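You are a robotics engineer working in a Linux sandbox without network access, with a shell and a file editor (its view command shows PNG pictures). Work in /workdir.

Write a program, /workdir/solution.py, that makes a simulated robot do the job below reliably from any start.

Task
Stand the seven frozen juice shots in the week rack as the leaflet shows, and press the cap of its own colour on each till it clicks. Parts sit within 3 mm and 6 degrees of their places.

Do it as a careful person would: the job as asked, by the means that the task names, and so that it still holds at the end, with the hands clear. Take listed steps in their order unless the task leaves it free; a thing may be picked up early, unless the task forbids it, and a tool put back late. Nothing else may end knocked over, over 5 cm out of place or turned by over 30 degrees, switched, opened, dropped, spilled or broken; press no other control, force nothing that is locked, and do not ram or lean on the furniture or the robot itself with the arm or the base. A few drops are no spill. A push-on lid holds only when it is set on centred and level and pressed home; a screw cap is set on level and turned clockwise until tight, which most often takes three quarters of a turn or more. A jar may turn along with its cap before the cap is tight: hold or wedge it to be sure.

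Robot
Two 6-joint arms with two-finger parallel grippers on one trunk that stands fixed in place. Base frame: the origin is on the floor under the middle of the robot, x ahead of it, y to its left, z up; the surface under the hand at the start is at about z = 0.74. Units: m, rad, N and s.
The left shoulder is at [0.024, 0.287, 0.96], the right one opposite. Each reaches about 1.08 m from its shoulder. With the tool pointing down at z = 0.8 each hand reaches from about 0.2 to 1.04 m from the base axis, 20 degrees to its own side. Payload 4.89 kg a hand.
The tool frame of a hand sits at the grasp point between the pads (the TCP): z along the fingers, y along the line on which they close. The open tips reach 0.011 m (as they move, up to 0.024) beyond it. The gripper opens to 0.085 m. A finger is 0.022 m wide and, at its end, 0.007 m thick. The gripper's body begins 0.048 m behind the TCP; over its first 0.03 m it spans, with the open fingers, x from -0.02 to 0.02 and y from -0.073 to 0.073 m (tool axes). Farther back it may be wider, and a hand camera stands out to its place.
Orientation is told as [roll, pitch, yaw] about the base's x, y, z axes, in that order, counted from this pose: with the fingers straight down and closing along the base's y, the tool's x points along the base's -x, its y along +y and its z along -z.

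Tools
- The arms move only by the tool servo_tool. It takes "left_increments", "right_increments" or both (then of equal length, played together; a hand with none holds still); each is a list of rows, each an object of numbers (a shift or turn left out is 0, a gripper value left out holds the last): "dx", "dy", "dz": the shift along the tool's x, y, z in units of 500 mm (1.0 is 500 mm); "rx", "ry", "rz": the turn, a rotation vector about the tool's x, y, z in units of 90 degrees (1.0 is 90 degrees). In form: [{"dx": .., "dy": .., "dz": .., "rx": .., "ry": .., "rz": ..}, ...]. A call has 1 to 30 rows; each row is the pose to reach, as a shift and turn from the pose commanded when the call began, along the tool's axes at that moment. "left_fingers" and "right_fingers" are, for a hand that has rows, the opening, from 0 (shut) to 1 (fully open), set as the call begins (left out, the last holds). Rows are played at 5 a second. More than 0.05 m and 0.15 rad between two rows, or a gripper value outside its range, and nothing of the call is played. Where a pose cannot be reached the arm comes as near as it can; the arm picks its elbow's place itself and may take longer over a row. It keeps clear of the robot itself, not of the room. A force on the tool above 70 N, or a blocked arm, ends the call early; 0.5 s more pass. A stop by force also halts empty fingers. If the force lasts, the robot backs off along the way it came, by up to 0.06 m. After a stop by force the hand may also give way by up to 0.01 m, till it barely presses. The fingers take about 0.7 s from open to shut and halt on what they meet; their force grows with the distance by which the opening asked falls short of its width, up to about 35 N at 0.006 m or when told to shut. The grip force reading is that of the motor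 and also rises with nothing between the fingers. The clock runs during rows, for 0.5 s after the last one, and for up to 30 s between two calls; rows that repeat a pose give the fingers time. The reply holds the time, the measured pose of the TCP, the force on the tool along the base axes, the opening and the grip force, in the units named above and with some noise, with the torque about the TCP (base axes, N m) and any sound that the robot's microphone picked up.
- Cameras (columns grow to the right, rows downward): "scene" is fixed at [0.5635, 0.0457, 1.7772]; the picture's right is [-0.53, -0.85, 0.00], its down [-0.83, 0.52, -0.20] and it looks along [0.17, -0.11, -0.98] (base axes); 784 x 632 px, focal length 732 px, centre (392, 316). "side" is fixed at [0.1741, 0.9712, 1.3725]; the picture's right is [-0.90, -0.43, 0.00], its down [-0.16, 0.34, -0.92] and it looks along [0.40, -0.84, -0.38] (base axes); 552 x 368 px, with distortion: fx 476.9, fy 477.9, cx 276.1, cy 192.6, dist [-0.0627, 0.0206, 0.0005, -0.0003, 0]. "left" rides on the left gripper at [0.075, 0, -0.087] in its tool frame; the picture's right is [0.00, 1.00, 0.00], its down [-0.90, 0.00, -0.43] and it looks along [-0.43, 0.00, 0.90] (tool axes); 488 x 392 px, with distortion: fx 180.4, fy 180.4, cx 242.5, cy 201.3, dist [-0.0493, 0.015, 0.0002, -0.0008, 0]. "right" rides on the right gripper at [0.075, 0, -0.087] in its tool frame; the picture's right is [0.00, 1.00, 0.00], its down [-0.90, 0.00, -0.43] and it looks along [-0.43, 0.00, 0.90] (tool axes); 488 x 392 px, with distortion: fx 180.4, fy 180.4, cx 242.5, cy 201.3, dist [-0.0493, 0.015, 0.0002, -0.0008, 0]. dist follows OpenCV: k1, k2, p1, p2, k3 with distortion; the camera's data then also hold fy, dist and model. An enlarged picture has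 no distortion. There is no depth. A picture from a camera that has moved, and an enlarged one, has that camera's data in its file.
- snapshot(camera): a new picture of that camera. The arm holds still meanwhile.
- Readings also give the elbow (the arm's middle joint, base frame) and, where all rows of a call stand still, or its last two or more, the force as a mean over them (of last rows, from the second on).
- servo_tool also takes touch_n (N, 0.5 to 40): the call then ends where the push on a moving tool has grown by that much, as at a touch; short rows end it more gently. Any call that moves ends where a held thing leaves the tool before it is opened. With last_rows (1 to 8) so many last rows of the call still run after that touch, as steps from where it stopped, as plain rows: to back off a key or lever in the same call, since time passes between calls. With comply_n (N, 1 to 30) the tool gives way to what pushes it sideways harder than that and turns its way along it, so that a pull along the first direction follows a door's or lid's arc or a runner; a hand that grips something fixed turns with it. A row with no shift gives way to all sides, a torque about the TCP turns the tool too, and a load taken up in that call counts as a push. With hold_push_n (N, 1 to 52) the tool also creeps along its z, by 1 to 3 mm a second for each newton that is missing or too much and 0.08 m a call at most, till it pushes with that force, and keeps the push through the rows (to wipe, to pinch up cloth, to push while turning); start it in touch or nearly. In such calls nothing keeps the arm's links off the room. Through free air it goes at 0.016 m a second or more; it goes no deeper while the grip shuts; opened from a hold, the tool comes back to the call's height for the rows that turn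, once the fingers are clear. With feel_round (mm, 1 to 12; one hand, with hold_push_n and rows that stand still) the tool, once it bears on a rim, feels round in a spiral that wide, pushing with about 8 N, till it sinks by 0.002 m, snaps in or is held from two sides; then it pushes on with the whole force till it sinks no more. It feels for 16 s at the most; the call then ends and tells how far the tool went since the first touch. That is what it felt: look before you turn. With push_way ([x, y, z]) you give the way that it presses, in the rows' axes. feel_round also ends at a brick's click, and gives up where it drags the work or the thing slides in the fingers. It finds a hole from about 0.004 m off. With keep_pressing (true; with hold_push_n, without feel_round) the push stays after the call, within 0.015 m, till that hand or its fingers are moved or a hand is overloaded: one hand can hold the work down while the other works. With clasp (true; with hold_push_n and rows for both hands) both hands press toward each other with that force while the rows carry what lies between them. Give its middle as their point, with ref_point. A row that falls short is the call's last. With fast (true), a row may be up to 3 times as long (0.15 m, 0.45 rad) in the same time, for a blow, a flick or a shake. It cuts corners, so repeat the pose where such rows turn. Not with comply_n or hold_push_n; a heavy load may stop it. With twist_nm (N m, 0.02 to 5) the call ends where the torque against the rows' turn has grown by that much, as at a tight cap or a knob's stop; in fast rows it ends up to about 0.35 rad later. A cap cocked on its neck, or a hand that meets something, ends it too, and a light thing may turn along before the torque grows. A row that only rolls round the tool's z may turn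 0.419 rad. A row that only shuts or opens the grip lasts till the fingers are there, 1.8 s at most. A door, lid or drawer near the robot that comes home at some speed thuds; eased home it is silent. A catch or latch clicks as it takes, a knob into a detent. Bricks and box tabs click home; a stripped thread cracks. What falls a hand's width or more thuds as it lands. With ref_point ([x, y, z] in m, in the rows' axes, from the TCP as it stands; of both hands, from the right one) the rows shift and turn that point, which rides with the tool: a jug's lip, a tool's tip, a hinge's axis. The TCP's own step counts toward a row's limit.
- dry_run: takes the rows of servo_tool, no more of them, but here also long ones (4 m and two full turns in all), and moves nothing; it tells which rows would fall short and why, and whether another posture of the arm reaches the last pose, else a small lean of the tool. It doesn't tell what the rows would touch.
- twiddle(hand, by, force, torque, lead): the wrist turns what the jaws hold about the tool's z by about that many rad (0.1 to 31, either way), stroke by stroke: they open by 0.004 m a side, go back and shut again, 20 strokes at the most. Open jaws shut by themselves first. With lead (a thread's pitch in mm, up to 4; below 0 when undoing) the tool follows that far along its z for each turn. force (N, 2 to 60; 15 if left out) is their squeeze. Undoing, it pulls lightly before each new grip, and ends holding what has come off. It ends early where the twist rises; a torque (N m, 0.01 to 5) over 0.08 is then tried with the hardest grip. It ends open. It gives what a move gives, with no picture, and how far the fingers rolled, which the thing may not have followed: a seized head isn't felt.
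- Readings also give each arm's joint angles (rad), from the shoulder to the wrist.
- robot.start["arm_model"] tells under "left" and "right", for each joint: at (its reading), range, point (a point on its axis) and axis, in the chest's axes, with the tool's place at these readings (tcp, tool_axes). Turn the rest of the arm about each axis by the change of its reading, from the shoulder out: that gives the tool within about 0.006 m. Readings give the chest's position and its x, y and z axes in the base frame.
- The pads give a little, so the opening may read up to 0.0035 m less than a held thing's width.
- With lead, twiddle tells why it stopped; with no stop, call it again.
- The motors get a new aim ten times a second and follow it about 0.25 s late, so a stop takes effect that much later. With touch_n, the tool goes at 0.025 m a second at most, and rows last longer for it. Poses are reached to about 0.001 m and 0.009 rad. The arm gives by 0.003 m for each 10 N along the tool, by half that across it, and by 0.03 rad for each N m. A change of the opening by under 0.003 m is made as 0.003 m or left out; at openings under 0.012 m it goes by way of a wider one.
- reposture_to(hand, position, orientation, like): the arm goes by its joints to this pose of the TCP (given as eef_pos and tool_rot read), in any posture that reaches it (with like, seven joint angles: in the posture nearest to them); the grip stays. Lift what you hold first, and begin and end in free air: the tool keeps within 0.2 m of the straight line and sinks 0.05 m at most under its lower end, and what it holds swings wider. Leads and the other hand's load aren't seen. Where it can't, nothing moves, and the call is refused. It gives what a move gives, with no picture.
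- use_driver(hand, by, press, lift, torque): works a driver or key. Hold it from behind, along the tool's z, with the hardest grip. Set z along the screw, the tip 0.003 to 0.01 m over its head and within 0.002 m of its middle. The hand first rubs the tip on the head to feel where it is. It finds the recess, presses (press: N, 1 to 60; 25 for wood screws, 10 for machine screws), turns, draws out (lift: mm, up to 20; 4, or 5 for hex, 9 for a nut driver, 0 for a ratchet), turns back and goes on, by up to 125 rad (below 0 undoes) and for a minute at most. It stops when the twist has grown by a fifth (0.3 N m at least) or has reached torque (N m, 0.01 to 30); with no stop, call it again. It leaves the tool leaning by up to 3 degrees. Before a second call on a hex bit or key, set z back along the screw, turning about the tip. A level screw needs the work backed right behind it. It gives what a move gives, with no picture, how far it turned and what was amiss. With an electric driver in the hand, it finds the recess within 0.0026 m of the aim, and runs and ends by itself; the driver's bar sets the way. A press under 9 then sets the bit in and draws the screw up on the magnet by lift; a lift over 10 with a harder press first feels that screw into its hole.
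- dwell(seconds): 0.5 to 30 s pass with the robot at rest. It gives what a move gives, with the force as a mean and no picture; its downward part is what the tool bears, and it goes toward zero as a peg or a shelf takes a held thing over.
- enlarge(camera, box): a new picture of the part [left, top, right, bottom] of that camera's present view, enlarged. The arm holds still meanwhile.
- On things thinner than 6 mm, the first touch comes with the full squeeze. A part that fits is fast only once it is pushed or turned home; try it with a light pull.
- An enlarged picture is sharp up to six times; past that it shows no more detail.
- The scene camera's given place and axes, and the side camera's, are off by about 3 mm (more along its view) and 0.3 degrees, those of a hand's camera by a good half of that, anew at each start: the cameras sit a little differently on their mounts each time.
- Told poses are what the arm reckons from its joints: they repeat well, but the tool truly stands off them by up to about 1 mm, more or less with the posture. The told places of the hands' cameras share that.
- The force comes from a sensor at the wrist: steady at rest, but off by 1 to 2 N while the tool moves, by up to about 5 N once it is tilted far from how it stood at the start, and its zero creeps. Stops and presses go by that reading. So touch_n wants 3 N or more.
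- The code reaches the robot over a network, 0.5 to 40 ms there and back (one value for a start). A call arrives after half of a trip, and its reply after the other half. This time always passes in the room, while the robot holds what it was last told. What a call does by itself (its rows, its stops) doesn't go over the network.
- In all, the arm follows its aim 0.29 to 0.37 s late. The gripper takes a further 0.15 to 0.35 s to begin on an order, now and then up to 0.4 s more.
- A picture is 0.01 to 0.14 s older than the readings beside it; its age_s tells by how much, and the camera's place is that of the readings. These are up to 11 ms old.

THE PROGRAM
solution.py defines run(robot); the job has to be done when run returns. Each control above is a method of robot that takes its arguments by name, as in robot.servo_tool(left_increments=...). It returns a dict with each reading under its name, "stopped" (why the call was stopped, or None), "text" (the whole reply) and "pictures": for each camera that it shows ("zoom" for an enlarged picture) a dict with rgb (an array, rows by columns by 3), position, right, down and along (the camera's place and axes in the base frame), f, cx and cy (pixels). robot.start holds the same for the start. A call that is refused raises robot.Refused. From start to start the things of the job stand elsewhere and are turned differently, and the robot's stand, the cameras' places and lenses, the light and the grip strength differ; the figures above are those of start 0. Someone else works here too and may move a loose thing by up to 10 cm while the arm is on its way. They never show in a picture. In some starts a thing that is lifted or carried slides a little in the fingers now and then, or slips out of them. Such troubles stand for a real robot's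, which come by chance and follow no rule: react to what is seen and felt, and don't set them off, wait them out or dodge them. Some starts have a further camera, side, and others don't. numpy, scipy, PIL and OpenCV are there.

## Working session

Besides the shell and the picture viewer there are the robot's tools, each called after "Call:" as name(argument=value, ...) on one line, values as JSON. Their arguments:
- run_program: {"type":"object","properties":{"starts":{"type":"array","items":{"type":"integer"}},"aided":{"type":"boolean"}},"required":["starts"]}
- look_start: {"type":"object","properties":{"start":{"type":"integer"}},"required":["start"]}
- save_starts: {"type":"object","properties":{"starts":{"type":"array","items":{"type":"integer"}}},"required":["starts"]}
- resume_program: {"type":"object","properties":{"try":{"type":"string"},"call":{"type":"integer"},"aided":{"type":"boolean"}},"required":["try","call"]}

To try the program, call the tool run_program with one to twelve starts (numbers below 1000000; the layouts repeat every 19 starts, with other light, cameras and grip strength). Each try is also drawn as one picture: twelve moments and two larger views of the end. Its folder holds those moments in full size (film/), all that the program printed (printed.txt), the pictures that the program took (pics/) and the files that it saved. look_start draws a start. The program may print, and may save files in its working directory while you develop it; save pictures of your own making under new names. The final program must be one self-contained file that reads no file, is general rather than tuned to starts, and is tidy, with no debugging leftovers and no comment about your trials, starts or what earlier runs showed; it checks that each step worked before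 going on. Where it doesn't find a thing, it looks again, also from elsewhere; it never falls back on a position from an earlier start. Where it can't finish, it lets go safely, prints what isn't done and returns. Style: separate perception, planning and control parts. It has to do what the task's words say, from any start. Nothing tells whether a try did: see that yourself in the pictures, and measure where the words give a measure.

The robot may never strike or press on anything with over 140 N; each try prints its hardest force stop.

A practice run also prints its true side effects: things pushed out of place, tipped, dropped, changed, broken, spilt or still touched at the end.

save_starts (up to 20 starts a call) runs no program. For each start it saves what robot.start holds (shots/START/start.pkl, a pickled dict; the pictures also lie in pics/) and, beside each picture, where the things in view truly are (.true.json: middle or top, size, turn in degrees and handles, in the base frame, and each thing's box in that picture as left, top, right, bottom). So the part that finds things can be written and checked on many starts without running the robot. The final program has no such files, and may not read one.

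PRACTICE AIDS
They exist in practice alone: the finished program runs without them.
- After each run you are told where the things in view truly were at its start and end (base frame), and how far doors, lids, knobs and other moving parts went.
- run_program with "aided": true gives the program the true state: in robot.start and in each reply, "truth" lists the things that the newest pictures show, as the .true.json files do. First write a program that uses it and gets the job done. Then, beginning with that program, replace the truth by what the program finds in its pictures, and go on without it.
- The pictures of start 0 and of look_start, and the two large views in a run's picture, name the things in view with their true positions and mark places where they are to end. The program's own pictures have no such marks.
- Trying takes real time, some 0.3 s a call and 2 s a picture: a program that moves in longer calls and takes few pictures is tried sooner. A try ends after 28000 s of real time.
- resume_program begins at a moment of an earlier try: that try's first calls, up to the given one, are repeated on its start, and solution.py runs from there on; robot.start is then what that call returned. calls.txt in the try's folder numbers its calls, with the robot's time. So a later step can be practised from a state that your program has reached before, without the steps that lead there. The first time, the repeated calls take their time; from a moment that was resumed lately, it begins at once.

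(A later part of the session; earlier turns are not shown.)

View /workdir/v/a.png

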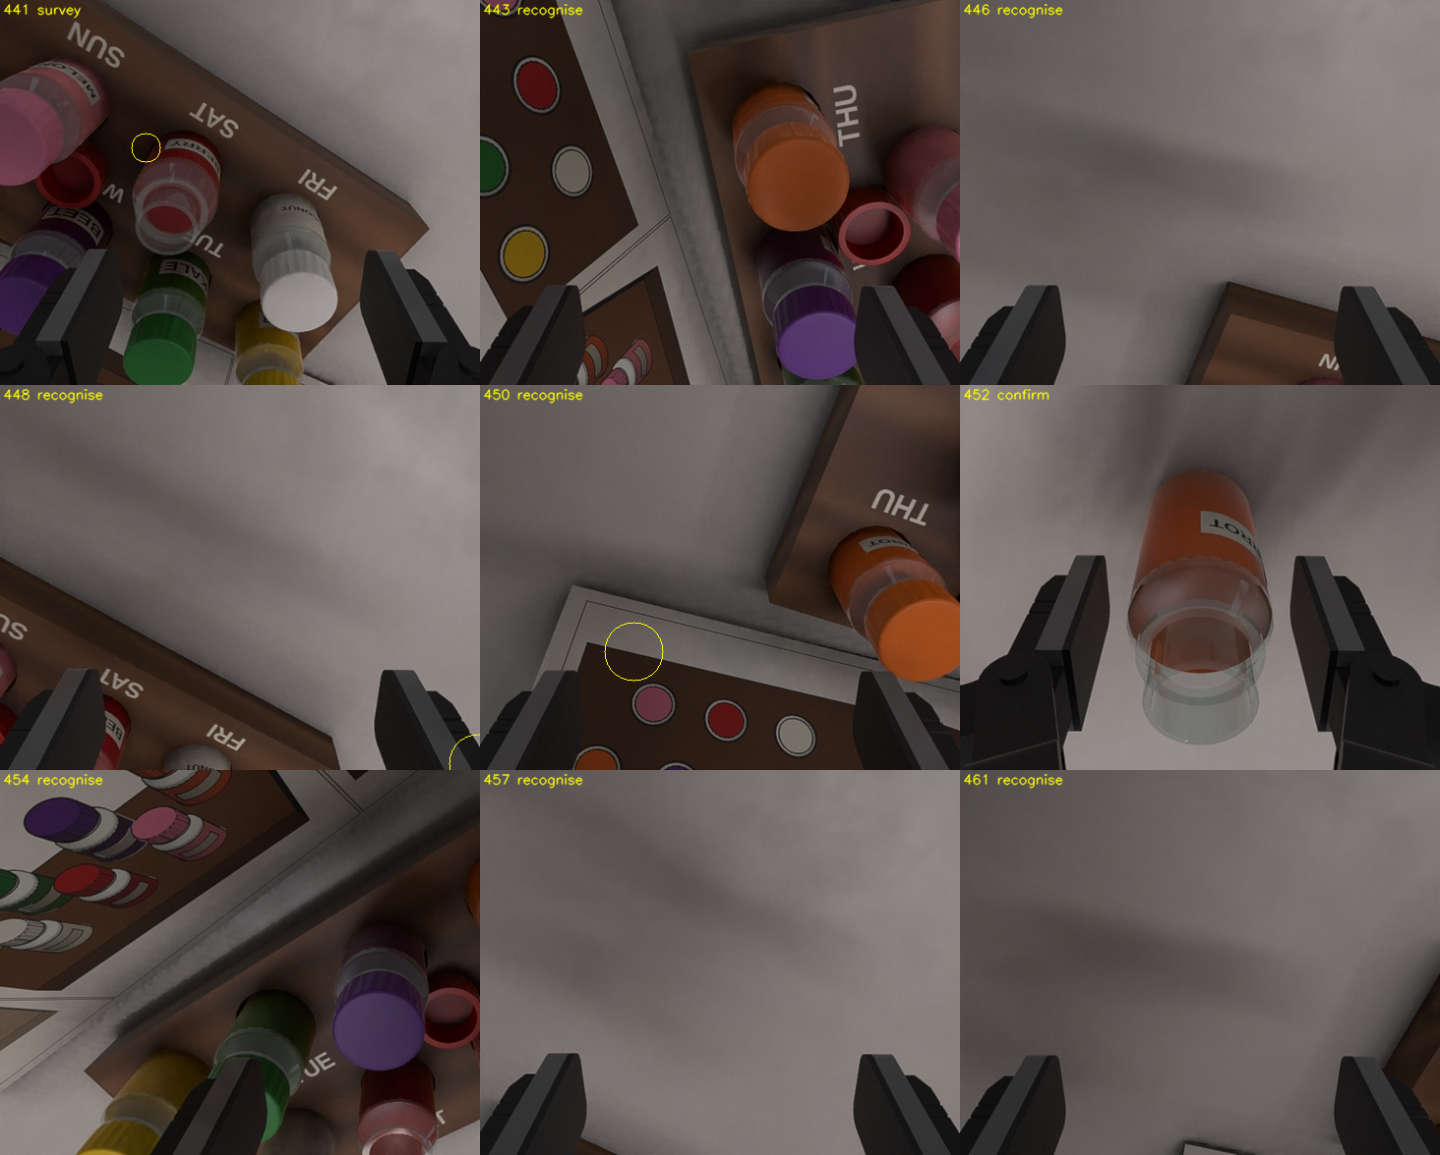

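```bash
cd /workdir; ls; ls dev; wc -l dev/p*.py final.py solution.py; cat dev/build.sh; cat dev/p1_const.py
```

```text
dev
final.py
pics
runs
shots
solution.py
start0
v
aided_job.py
base0.py
build.sh
data.py
fit_holes.py
h_chaos.py
h_drop.py
h_short.py
hook.py
logs.py
meas.py
mont.py
old
p1_const.py
p2_see.py
p2a.py
p3_plan.py
p4_ctrl.py
p5_job.py
plan_test.py
rep.py
sub.py
t1.py
t10.py
t11.py
t12.py
t13.py
t14.py
t15.py
t16.py
t2.py
t20.py
t21.py
t22.py
t3.py
t30.py
t31.py
t32.py
t33.py
t34.py
t35.py
t36.py
t37.py
t38.py
t4.py
t5.py
t6.py
t7.py
t8.py
t9.py
   179 dev/p1_const.py
   819 dev/p2_see.py
   477 dev/p2a.py
   456 dev/p3_plan.py
   116 dev/p4_ctrl.py
   426 dev/p5_job.py
    37 dev/plan_test.py
  1996 final.py
  2104 solution.py
  6610 total
#!/bin/bash
# usage: build.sh [hook files]
cd /workdir && cat dev/p1_const.py dev/p2_see.py dev/p3_plan.py dev/p4_ctrl.py dev/p5_job.py > final.py && cat final.py "$@" > solution.py && python3 -c "import ast;ast.parse(open('solution.py').read())" && wc -l solution.py
"""Stand seven juice shots in the week rack as the leaflet shows and press their caps on.

After the shapes of the things, the program has four parts: perception (pictures to places),
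planning (places to hand poses), control (hand poses to robot calls) and the job, which ties
them together. Lengths are in metres, angles in radians and places in the robot's base frame.
"""
import contextlib
import itertools
import math
from collections import Counter
from dataclasses import dataclass, field, replace
from functools import cached_property

import cv2
import numpy as np
from scipy import ndimage, optimize
from scipy.spatial.transform import Rotation

# ======================================================================================
# Shapes
# ======================================================================================

TABLE = 0.74
UP = np.array([0.0, 0.0, 1.0])

BOTTLE, CAP = "bottle", "cap"
RADIUS = {BOTTLE: 0.0175, CAP: 0.015}
HEIGHT = {BOTTLE: 0.082, CAP: 0.016}
SHOULDER, NECK_RADIUS = 0.065, 0.0127   # a bottle is this slim above that height
CAP_SEAT = 0.069                        # a closed cap's rim above its bottle's base

RACK_HALF = np.array([0.125, 0.064])
RACK_TOP = TABLE + 0.030
HOLE_FLOOR = TABLE + 0.008
HOLE_RADIUS = 0.0185
HOLES = np.array([(-0.09, 0.035), (-0.03, 0.035), (0.03, 0.035), (0.09, 0.035),    # MON to THU
                  (-0.06, -0.024), (0.0, -0.024), (0.06, -0.024)])                 # FRI to SUN
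ROWS = ((0, 1, 2, 3), (4, 5, 6))        # the leaflet's order: a row's bottles, then its caps

LEAFLET_WIDTH, LEAFLET_LENGTH, LEAFLET_SLOPE = 0.418, 0.322, math.radians(66.5)
LEAFLET_DEPTH = 0.20                    # with the stand behind it
CLUTTER_TOP = TABLE + 0.11              # nothing else in the working area is taller

FULL_OPENING = 0.085
CAMERA = np.array([0.075, 0.0, -0.087])     # a hand's camera, in the tool frame
CAMERA_AXES = np.array([(0.0, 1.0, 0.0), (-0.9, 0.0, -0.43), (-0.43, 0.0, 0.9)])


def wrap(angle):
    return (angle + np.pi) % (2 * np.pi) - np.pi


def heading(angle):
    """Level unit vector(s) at that angle from the base's x."""
    angle = np.asarray(angle, float)
    return np.stack([np.cos(angle), np.sin(angle), np.zeros_like(angle)], -1)


def bearing(way):
    return np.arctan2(way[..., 1], way[..., 0])


def unit(v):
    return v / np.maximum(np.linalg.norm(v, axis=-1, keepdims=True), 1e-12)


def distance(a, b):
    return np.linalg.norm(a - b, axis=-1)


@dataclass
class Frame:
    """A place and turn on the table: the rack's middle or the leaflet's lower edge."""
    x: float
    y: float
    yaw: float

    def to_base(self, local, z):
        local = np.asarray(local, float)
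        return (np.array([self.x, self.y, 0.0]) + local[..., :1] * heading(self.yaw)
                + local[..., 1:2] * heading(self.yaw + np.pi / 2) + np.multiply.outer(z, UP))

    def to_local(self, points):
        d = np.asarray(points)[..., :2] - (self.x, self.y)
        c, s = math.cos(self.yaw), math.sin(self.yaw)
        return np.stack([c * d[..., 0] + s * d[..., 1], c * d[..., 1] - s * d[..., 0]], -1)


@dataclass
class Part:
    """A bottle or cap: the middle of its underside, and the way from there to its top."""
    kind: str
    colour: str
    base: np.ndarray
    axis: np.ndarray = field(default_factory=UP.copy)
    label: "Label" = None

    @property
    def key(self):
        return self.kind, self.colour

    @property
    def middle(self):
        return self.base + self.axis * HEIGHT[self.kind] / 2

    @property
    def upright(self):
        return self.axis[2] > 0.7

    @property
    def lying(self):
        return abs(self.axis[2]) <= 0.7

    @property
    def foot(self):
        """The point under its middle on the surface that it rests on."""
        return self.middle - UP * (RADIUS[self.kind] if self.lying else HEIGHT[self.kind] / 2)

    @property
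    def top(self):
        return 2 * self.middle - self.foot

    def width(self, way):
        """Its width along a direction that is square to its axis, or along it."""
        return HEIGHT[self.kind] if abs(way @ self.axis) > 0.7 else 2 * RADIUS[self.kind]

    def moved_to(self, foot):
        return replace(self, base=self.base + foot - self.foot)

    def flipped(self):
        return replace(self, base=self.base + HEIGHT[self.kind] * self.axis, axis=-self.axis)

    def to_tool(self, tcp, axes):
        return replace(self, base=(self.base - tcp) @ axes, axis=self.axis @ axes)

    def to_base(self, tcp, axes):
        return replace(self, base=tcp + axes @ self.base, axis=axes @ self.axis)

    def ring(self, radius, height, count=16):
        """Points on a circle round the part's axis."""
        across = unit(np.cross(self.axis, (0.0, 1.0, 0.0) if abs(self.axis[1]) < 0.9 else UP))
        turn = np.arange(count)[:, None] * 2 * np.pi / count
        return (self.base + height * self.axis
                + radius * (np.cos(turn) * across + np.sin(turn) * np.cross(self.axis, across)))


def finger_tip(opening):
    """How far the finger tips reach beyond the TCP: they move on an arc."""
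    return math.sqrt(0.057 ** 2 - (opening / 2 - 0.005) ** 2) - 0.0325


def finger_balls(opening):
    """The fingers as balls (x, y, z, radius) in the tool frame."""
    half, tip = opening / 2, finger_tip(opening)
    balls = [(x, half + 0.0035, tip - 0.0035, 0.0037) for x in (-0.0075, 0, 0.0075)]
    for x, back in itertools.product((-0.0045, 0.0045), (0.0125, 0.021, 0.030, 0.038)):
        balls.append((x, half + 0.0072, tip - back, 0.0072))
    for x in (-0.007, 0.007):
        for share in np.linspace(0, 1, 5):
            y = half + 0.0265 + share * (0.0195 - 0.55 * half)
            balls.append((x, y, tip - 0.049 - 0.042 * share, 0.008))
        balls.append((x, half + 0.016, tip - 0.049, 0.008))
        balls.append((1.5 * x, half + 0.003, tip - 0.066, 0.010))
    return np.vstack([balls, np.multiply(balls, (1, -1, 1, 1))])


def hand_balls(opening):
    """The whole hand, with its camera, as balls in the tool frame."""
    body = [(0, 0, z, 0.041) for z in (-0.09, -0.13, -0.17, -0.21)]
    body += [(0.081, 0, -0.111, 0.023), (0.05, 0, -0.13, 0.012), (-0.042, 0, -0.11, 0.026)]
    return np.vstack([body, finger_balls(opening)])


def part_balls(part):
    """A bottle or cap as balls."""
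    radius, height = RADIUS[part.kind], HEIGHT[part.kind]
    levels = np.linspace(0.005, height - 0.005, 5 if part.kind == BOTTLE else 2)
    points = np.vstack([part.ring(radius - 0.004, z, 10) for z in levels])
    return np.column_stack([points, np.full(len(points), 0.005)])
```

```bash
cd /workdir; sed -n 1,420p dev/p2_see.py
```

```text
# ======================================================================================
# Perception
# ======================================================================================

EDGE_CONTRAST = 0.085       # colour step, against the light round it, that counts half
LEVER = 0.1                 # in a fit, a frame's turn counts as the way of a point this far out
CORNERS = np.array([(-1, -1), (1, -1), (1, 1), (-1, 1)])
BALL_POINTS = 1.1 * unit(np.array([p for p in itertools.product((-1, 0, 1), repeat=3) if any(p)]))

# A part's profile (radius, height), and the edges that show of it: its side wall (radius,
# from, to) and rings (radius, height, whether they show all round).
PROFILE = {BOTTLE: ((0.0175, 0.0), (0.0175, 0.056), (0.0115, 0.082)),
           CAP: ((0.015, 0.0), (0.015, 0.016))}
SIDE_WALL = {BOTTLE: (0.0174, 0.0014, 0.0557), CAP: (0.0148, 0.0, 0.0153)}
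RINGS = {BOTTLE: ((0.0175, 0.0545, False), (0.0142, 0.0665, False), (0.0097, 0.082, True)),
         CAP: ((0.0145, 0.016, False),)}
NECK_SIDE = np.array([(0.0175, 0.058), (0.0142, 0.0665), (0.0117, 0.068), (0.0117, 0.082)])
CAP_BORE = 0.0118

# Log colours of a bottle and of a cap against the table's.
TONES = {"yellow": ((0.0, -0.16, -0.91), (0.15, 0.01, -1.39)),
         "green": ((-0.76, -0.48, -0.83), (-0.93, -0.29, -0.8)),
         "purple": ((-0.74, -0.91, -0.66), (-0.54, -0.93, -0.21)),
         "orange": ((-0.01, -0.55, -0.91), (0.16, -0.49, -1.34)),
         "white": ((0.02, 0.06, 0.04), (0.18, 0.21, 0.23)),
         "red": ((-0.34, -0.95, -0.91), (-0.01, -1.11, -1.08)),
         "pink": ((0.03, -0.31, -0.24), (0.18, -0.29, -0.04))}
HUES = {"yellow": (68, 98), "green": (98, 180), "purple": (-75, -10), "orange": (37, 68),
        "red": (10, 36), "pink": (-10, 38)}    # in degrees, whatever the light

SEARCH_AREA = (0.74, -0.03), (0.4, 0.55)    # middle and half size of the table's working area
KNOWN_SPAN = 0.02                           # how far a part may be from where it was sighted
LEAST_MERIT = 0.25                          # of a sighting in a wide view
LEAST_SUPPORT = {BOTTLE: 0.36, CAP: 0.5}    # of a part's outline in a close view
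LEAST_FRAME_SUPPORT = 0.7                   # of the rack's or the leaflet's outline

# The edges of the open left-hand finger that a hand's camera sees, in the tool frame.
FINGER_EDGES = np.array([((0.011, 0.0435, 0.0079), (0.011, 0.048, 0.0079)),
                         ((0.009, 0.0419, 0.009), (-0.008, 0.0419, 0.009)),
                         ((-0.011, 0.0429, 0.005), (-0.011, 0.0429, -0.026)),
                         ((0.011, 0.0495, 0.006), (0.011, 0.0495, -0.026)),
                         ((0.011, 0.045, -0.0263), (0.011, 0.049, -0.0263)),
                         ((-0.011, 0.0432, -0.0261), (-0.011, 0.046, -0.0261))])

# The leaflet's plan of the rack "from above", with a dot for each day.
LEAFLET_AXES = np.array([(1, 0, 0), (0, math.cos(LEAFLET_SLOPE), math.sin(LEAFLET_SLOPE))])
PLAN_MIDDLE, PLAN_HALF = np.array([0.1218, 0.0713]), np.array([0.0683, 0.038])
PLAN_DOTS = PLAN_MIDDLE + HOLES * PLAN_HALF / RACK_HALF
PLAN_DOT_RADIUS = 0.009


# ---- Pictures ------------------------------------------------------------------------

def camera_axes(picture):
    return np.array([picture["right"], picture["down"], picture["along"]])


class View:
    """A picture with its camera; blockers are the hulls of the robot's parts in front of it."""

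    def __init__(self, picture, correction=0.0, blockers=()):
        self.rgb = picture["rgb"].astype(np.float32)
        self.origin = np.array(picture["position"]) + correction
        self.axes = camera_axes(picture)
        self.focal = np.array([picture["f"], picture.get("fy", picture["f"])])
        self.centre = np.array([picture["cx"], picture["cy"]]) - 0.5
        self.blockers = list(blockers)
        if "dist" in picture:
            lens = np.column_stack([np.vstack([np.diag(self.focal), (0, 0)]), (*self.centre, 1)])
            self.rgb = cv2.undistort(self.rgb, lens, np.array(picture["dist"]))
        self._smooth = cv2.GaussianBlur(self.rgb, None, 0.7)
        self._slopes = {}

    def project(self, points):
        local = (points - self.origin) @ self.axes.T
        return self.centre + self.focal * local[..., :2] / np.maximum(local[..., 2:], 1e-3)

    def pixel_size(self, point):
        return distance(point, self.origin) / self.focal[0]

    def sample(self, image, points, outside=0.0):
        """The values of an image of this view at the places where the points show."""
        return self._lookup(image, self.project(points), outside)

    @staticmethod
    def _lookup(image, pixels, outside=0.0):
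        flat = pixels.reshape(-1, 2).astype(np.float32)
        padded = np.pad(flat, ((0, -len(flat) % 1024), (0, 0))).reshape(-1, 1024, 2)
        values = cv2.remap(image, padded, None, cv2.INTER_LINEAR, borderValue=(outside,) * 4)
        return values.reshape(-1, *image.shape[2:])[:len(flat)].reshape(
            *pixels.shape[:-1], *image.shape[2:])

    def tones(self, points):
        """Log colours at the points, in which a change of light is a mere shift."""
        return np.log(self.sample(self._smooth, points) + 6)

    @cached_property
    def off_table(self):
        """A mask of the picture: one where it shows something other than bare table."""
        small = cv2.resize(self.rgb, None, fx=1 / 8, fy=1 / 8, interpolation=cv2.INTER_AREA)
        table = cv2.resize(cv2.medianBlur(np.uint8(small), 25), self.rgb.shape[1::-1])
        tone = np.log((self._smooth + 6) / (table + 6.0))
        edge = np.linalg.norm(np.dstack(self.slopes(0.7)), axis=2)
        return np.float32((np.ptp(tone, axis=2) > 0.25) | (tone.mean(2) < -0.9) | (edge > 0.15))

    def cover(self, *hulls):
        """A mask of the picture: one where the robot or any of the hulls (point sets) shows."""
        mask = np.zeros(self.rgb.shape[:2], np.uint8)
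        for hull in (*self.blockers, *hulls):
            ahead = hull[(hull - self.origin) @ self.axes[2] > 0.02]
            if len(ahead):
                cv2.fillConvexPoly(mask, cv2.convexHull(np.int32(self.project(ahead) + 0.5)), 1)
        return mask.astype(np.float32)

    def slopes(self, blur):
        """The picture's colour steps along its columns and rows, at a blur in pixels."""
        blur = 2 ** (round(2 * math.log2(max(blur, 0.7))) / 2)
        if blur not in self._slopes:
            smooth = cv2.GaussianBlur(self.rgb, None, blur)
            gain = 2.5 * math.hypot(blur, 0.8) / (cv2.blur(self.rgb.max(2), (61, 61)) + 40)
            self._slopes[blur] = [cv2.Sobel(smooth, -1, *way, scale=1 / 8) * gain[..., None]
                                  for way in ((1, 0), (0, 1))]
        return self._slopes[blur]

    def support(self, strokes, blur, hidden):
        """How well the picture's edges follow each outline (a set of strokes), from 0 to 1."""
        ends = self.project(strokes).astype(np.float32)
        run = ends[..., 1, :] - ends[..., 0, :]
        length = np.linalg.norm(run, axis=-1) + 1e-6
        pixels = ends[..., 0, :] + np.multiply.outer(np.float32([1 / 6, 1 / 2, 5 / 6]), run)
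        across, down = (self._lookup(slope, pixels).mean(0) for slope in self.slopes(blur))
        contrast = np.linalg.norm(across * run[..., 1:] - down * run[..., :1], axis=-1) / length
        seen = length * (1 - self._lookup(hidden, pixels[1], outside=1.0))
        found = (seen * contrast / (contrast + EDGE_CONTRAST)).sum(-1)
        return found / np.maximum(seen.sum(-1), 0.6 * length.sum(-1))


class CloseUp(View):
    """A picture from a hand's camera, with the pose that the hand had for it."""

    def __init__(self, picture, correction, tcp, tool, opening):
        fingers = finger_balls(opening)
        super().__init__(picture, tool @ correction,
                         ball_hulls(tcp + fingers[:, :3] @ tool.T, fingers[:, 3]))
        self.tcp, self.tool = tcp, tool
        self.table = self._light_grey()     # the table's log colour

    def _light_grey(self):
        tones = np.log(self._smooth[::4, ::4].reshape(-1, 3) + 6)
        purity, brightness = np.ptp(tones, axis=1), tones.mean(1)
        greyish = purity <= max(np.percentile(purity, 20), 0.35)
        low, high = np.percentile(brightness[greyish], (60, 90))
        return np.median(tones[greyish & (brightness >= low) & (brightness <= high)], 0)


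class HandCamera:
    """The camera on a hand. It learns from the fingers how far it sits from its told place."""

    def __init__(self, robot, hand):
        self.robot, self.hand = robot, hand
        self.lens = robot.start["pictures"][hand.side]
        self.place = (self.lens["position"] - hand.tcp) @ hand.axes
        self.axes = camera_axes(self.lens) @ hand.axes
        self.correction = np.zeros(3)
        self._table_tones = []      # one for each view; not every view shows the table

    def look(self, point, radius):
        """An enlarged view of what lies within radius of the point."""
        hand, lens = self.hand, self.lens
        local = self.axes @ ((point - hand.tcp) @ hand.axes - self.place)
        size = np.array(lens["rgb"].shape[1::-1])
        half = size * np.clip(lens["f"] * radius / local[2] / size[1], 0.084, 0.48)
        middle = np.clip((lens["cx"], lens["cy"]) + lens["f"] * local[:2] / local[2],
                         half, size - half)
        box = [int(edge) for edge in (*(middle - half), *(middle + half))]
        picture = self.robot.enlarge(camera=hand.side, box=box)["pictures"]["zoom"]
        tool = camera_axes(picture).T @ self.axes
        view = CloseUp(picture, self.correction, picture["position"] - tool @ self.place, tool,
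                       hand.opening)
        self._table_tones.append(view.table)
        view.table = np.median(self._table_tones, 0)
        return view

    def calibrate(self):
        """Measure the camera's place by the fully open fingers. Tells whether they were seen."""
        view = self.look(self.hand.tcp, 0.055)
        strokes = np.concatenate([segment(*edge * (1, side, 1), 6)
                                  for edge in FINGER_EDGES for side in (-1, 1)])

        def outline(shift):
            return view.tcp + (strokes + shift[..., None, None, :]) @ view.tool.T

        shift, support = fit(view, outline, np.zeros(3), np.full(3, 0.007), 0.001,
                             finest=0.0001)[0]
        if support > 0.55:
            self.correction = self.correction - shift
        return support > 0.55


# ---- Outlines, and fitting them to a picture -----------------------------------------

def fit(view, outline, start, span, step, hidden=None, keep=3, finest=0.0002):
    """The parameters within span of start at which an outline best matches the picture.

    outline turns arrays of parameters (lengths, or angles times a lever) into strokes.
    Gives the best few fits with their support, the best first.
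    """
    hidden = np.zeros_like(view.rgb[..., 0]) if hidden is None else hidden
    start = np.asarray(start, float)
    pixel = view.pixel_size(outline(start).mean((0, 1)))

    def support(trials):
        flat = trials.reshape(-1, len(start))
        return np.concatenate([view.support(outline(flat[i:i + 2000]), 0.6 * step / pixel, hidden)
                               for i in range(0, len(flat), 2000)]).reshape(trials.shape[:-1])

    def offsets(counts):
        return np.stack(np.meshgrid(*(np.arange(-n, n + 1) for n in counts), indexing="ij"), -1)

    grid = start + step * offsets(np.round(np.asarray(span) / step))
    scores = support(grid)
    peaks = (scores == ndimage.maximum_filter(scores, 3)) & (scores >= 0.2 * scores.max())
    best = grid[peaks][np.argsort(-scores[peaks])[:keep]]
    around = offsets([1] * len(start)).reshape(-1, len(start))
    while step > finest:
        step /= 2
        for _ in range(2):
            trials = best[:, None] + step * around
            scores = support(trials)
            best = trials[np.arange(len(best)), scores.argmax(1)]
    return sorted(zip(best, scores.max(1)), key=lambda found: -found[1])


def best_of(fits):
    return max(fits, key=lambda found: found[1])


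def strokes_through(points):
    return np.stack([points[..., :-1, :], points[..., 1:, :]], -2)


def segment(a, b, count):
    share = np.linspace(0, 1, count + 1)[:, None]
    return strokes_through(a[..., None, :] + share * (b - a)[..., None, :])


def polygon(corners, spacing):
    return np.concatenate([segment(a, b, max(1, round(distance(a, b) / spacing)))
                           for a, b in zip(corners, np.roll(corners, -1, 0))])


def arc(centre, first, second, radius, start, end, count):
    """Strokes along a circle whose angles count from the direction first toward second."""
    angle = (np.multiply.outer(start, np.linspace(1, 0, count + 1))
             + np.multiply.outer(end, np.linspace(0, 1, count + 1)))[..., None]
    bulge = 1 + (angle[..., 1:2, :] - angle[..., :1, :]) ** 2 / 12
    ring = np.cos(angle) * first[..., None, :] + np.sin(angle) * second[..., None, :]
    return strokes_through(centre[..., None, :] + radius * bulge * ring)


def part_outline(kind, base, axis, eye, detail, sunk=0.0):
    """The edges that a bottle or cap shows to a camera at eye; sunk is how deep it stands."""
    radius, low, high = SIDE_WALL[kind]
    along = ((eye - base) * axis).sum(-1, keepdims=True)
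    sideways = eye - base - along * axis + 1e-9
    toward = unit(sideways)
    beside = np.cross(axis, toward)
    edge = np.arccos(np.minimum(radius / np.linalg.norm(sideways, axis=-1), 1))
    foot, top = base + max(low, sunk) * axis, base + high * axis
    near_end = np.where(along > high / 2, top, foot)
    lines = [arc(near_end, toward, beside, radius, edge, 2 * np.pi - edge, 8 * detail)]
    if not sunk:
        lines.append(arc(foot, toward, beside, radius, -edge, edge, 6 * detail))
    for angle in (edge[..., None], -edge[..., None]):
        out = radius * (np.cos(angle) * toward + np.sin(angle) * beside)
        lines.append(segment(foot + out, top + out, (3 if kind == BOTTLE else 1) * detail))
    for ring_radius, height, whole in RINGS[kind]:
        half = np.pi if whole else edge
        lines.append(arc(base + height * axis, toward, beside, ring_radius, -half, half,
                         (8 if whole else 5) * detail))
    return np.concatenate(lines, -3)


def standing(kind, view, level, detail):
    """The outline of an upright part on a level, by its x and y."""
    sunk = RACK_TOP - level if kind == BOTTLE and abs(level - HOLE_FLOOR) < 0.002 else 0.0

    def outline(xy):
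        return part_outline(kind, xy @ np.eye(2, 3) + level * UP, UP, view.origin, detail, sunk)
    return outline


def fit_frame(view, strokes, frame, span, step, hidden, keep=3):
    """Fits near a frame of the strokes that are given in it; span is (x, y, turn)."""
    def outline(values):
        yaw = values[..., 2, None, None] / LEVER
        return ((values * (1, 1, 0))[..., None, None, :] + strokes[..., 2:] * UP
                + strokes[..., :1] * heading(yaw) + strokes[..., 1:2] * heading(yaw + np.pi / 2))

    found = fit(view, outline, (frame.x, frame.y, frame.yaw * LEVER),
                np.multiply(span, (1, 1, LEVER)), step, hidden, keep)
    return [(Frame(x, y, wrap(turn / LEVER)), support) for (x, y, turn), support in found]


def part_hull(part, margin=0.0):
    """Points whose convex hull is the part."""
    return np.vstack([part.ring(radius + margin, height + math.copysign(margin, height - 0.001))
                      for radius, height in PROFILE[part.kind]])


def rack_hull(rack, margin=0.0):
    return np.vstack([rack.to_base((RACK_HALF + margin) * CORNERS, z) for z in (TABLE, RACK_TOP)])


def leaflet_hull(leaflet, margin=0.0):
    half = np.array([LEAFLET_WIDTH, LEAFLET_LENGTH]) / 2
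    corners = on_leaflet((half + margin) * CORNERS + (0, half[1]))
    return leaflet.to_base(corners[:, :2], corners[:, 2])


def ball_hulls(centres, radii):
    return list(centres[:, None] + radii[:, None, None] * BALL_POINTS)


# ---- Colours -------------------------------------------------------------------------

def table_tone(view, part):
    """The table's log colour round a part, and the share of the places there that show it."""
    ground = Part(part.kind, part.colour, np.append(part.middle[:2], TABLE))
    tones = view.tones(np.vstack([ground.ring(radius, 0.0) for radius in (0.032, 0.04, 0.048)]))
    brightness = tones.mean(1)
    low, high = np.percentile(brightness, (50, 90))
    table = np.median(tones[(brightness >= low) & (brightness <= high)], 0)
    plain = (np.ptp(tones - table, axis=1) < 0.15) & (brightness - table.mean() > -0.5)
    return table, plain.mean()


def part_tone(view, part, table):
    """A part's purest log colour against the table's, and how uneven its colour is."""
    heights = (0.012, 0.026, 0.04, 0.054) if part.kind == BOTTLE else (HEIGHT[CAP],)
    tones = view.tones(np.vstack([part.ring(radius, height) for height in heights
                                  for radius in (0.003, 0.007, 0.011)])) - table
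    purity = np.ptp(tones, axis=1)
    uneven = distance(np.exp(tones), np.exp(np.median(tones, 0))).mean()
    return tones[purity >= np.percentile(purity, 60)].mean(0), uneven


def colour_miss(tone, kind, colour):
    """How far a tone is from a colour, be it paler or deeper, lighter or darker."""
    def weighted(v):
        return v - 0.7 * np.mean(v)

    seen, usual = weighted(tone), weighted(np.array(TONES[colour][kind == CAP]))
    return distance(seen, np.clip(seen @ usual / (usual @ usual), 0.5, 1.5) * usual)


def has_colour(view, part, table):
    """Whether what shows at the part's place is of the part's colour."""
    tone, _ = part_tone(view, part, table)
    misses = {colour: colour_miss(tone, part.kind, colour) for colour in TONES}
    return misses[part.colour] < min(min(misses.values()) + 0.13, 0.4)


def chroma(tones):
    """Log colours as complex numbers, whose angle is their hue."""
    red, green, blue = np.moveaxis(tones, -1, 0)
    return red - green + 1j * ((red + green) / 2 - blue)


def may_have_colour(view, part, hidden):
    """Whether the side that a part turns to a close view shows the part's hue."""
    heights = (0.012, 0.024, 0.029, 0.049) if part.kind == BOTTLE else (0.004, 0.012)
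    points = np.vstack([part.ring(RADIUS[part.kind], height, 24) for height in heights])
    outward, toward = (unit(np.cross(way - part.base, part.axis)) for way in (points, view.origin))
    points = points[outward @ toward > 0.5]
    if part.kind == CAP:
        near_face = HEIGHT[CAP] * ((view.origin - part.middle) @ part.axis > 0)
        points = np.vstack([points, part.ring(0.0133, near_face)])
    points = points[view.sample(hidden, points, outside=1.0) < 0.5]
    if len(points) < 6:
        return False
    tone = np.median(view.tones(points) - view.table, 0)
    usual = np.array(TONES[part.colour][part.kind == CAP])
    if tone.max() < usual.max() - 0.85:
        return False
    if part.colour not in HUES:
        return abs(chroma(tone)) < 0.17
    low, high = HUES[part.colour]
    return (low < np.angle(chroma(tone), deg=True) < high
            and abs(chroma(tone)) > 0.3 * abs(chroma(usual)))


# ---- The leaflet and the rack --------------------------------------------------------

def on_leaflet(places):
    """Places on the leaflet (across, up its slope) as points in the leaflet's frame."""
    return np.asarray(places) @ LEAFLET_AXES + TABLE * UP


def find_leaflet(view):
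    """The leaflet, found by its plan of the rack, and its support."""
    corners, hidden = on_leaflet(PLAN_MIDDLE + PLAN_HALF * CORNERS), view.cover()
    guesses = fit_frame(view, polygon(corners, 0.025), Frame(1.0, 0.0, -np.pi / 2),
                        (0.25, 0.35, 0.35), 0.012, hidden, keep=10)
    dots = [arc(dot, *LEAFLET_AXES, PLAN_DOT_RADIUS, 0.0, 2 * np.pi, 8)
            for dot in on_leaflet(PLAN_DOTS)]
    strokes = np.concatenate([polygon(corners, 0.012), *dots])
    return best_of(fit_frame(view, strokes, guess, (0.016, 0.016, 0.08), 0.004, hidden)[0]
                   for guess, _ in guesses)


def read_leaflet(view, leaflet):
    """The colour that the leaflet's plan shows for each hole, or None if that is unclear."""
    points = on_leaflet(PLAN_DOTS[:, None] + 0.003 * CORNERS)
    tones = view.tones(leaflet.to_base(points[..., :2], points[..., 2])).mean(1)
    tones += TONES["white"][1] - tones[tones.min(1).argmax()]
    misses = np.array([[colour_miss(tone, CAP, colour) for colour in TONES] for tone in tones])
    holes, colours = optimize.linear_sum_assignment(misses)
```

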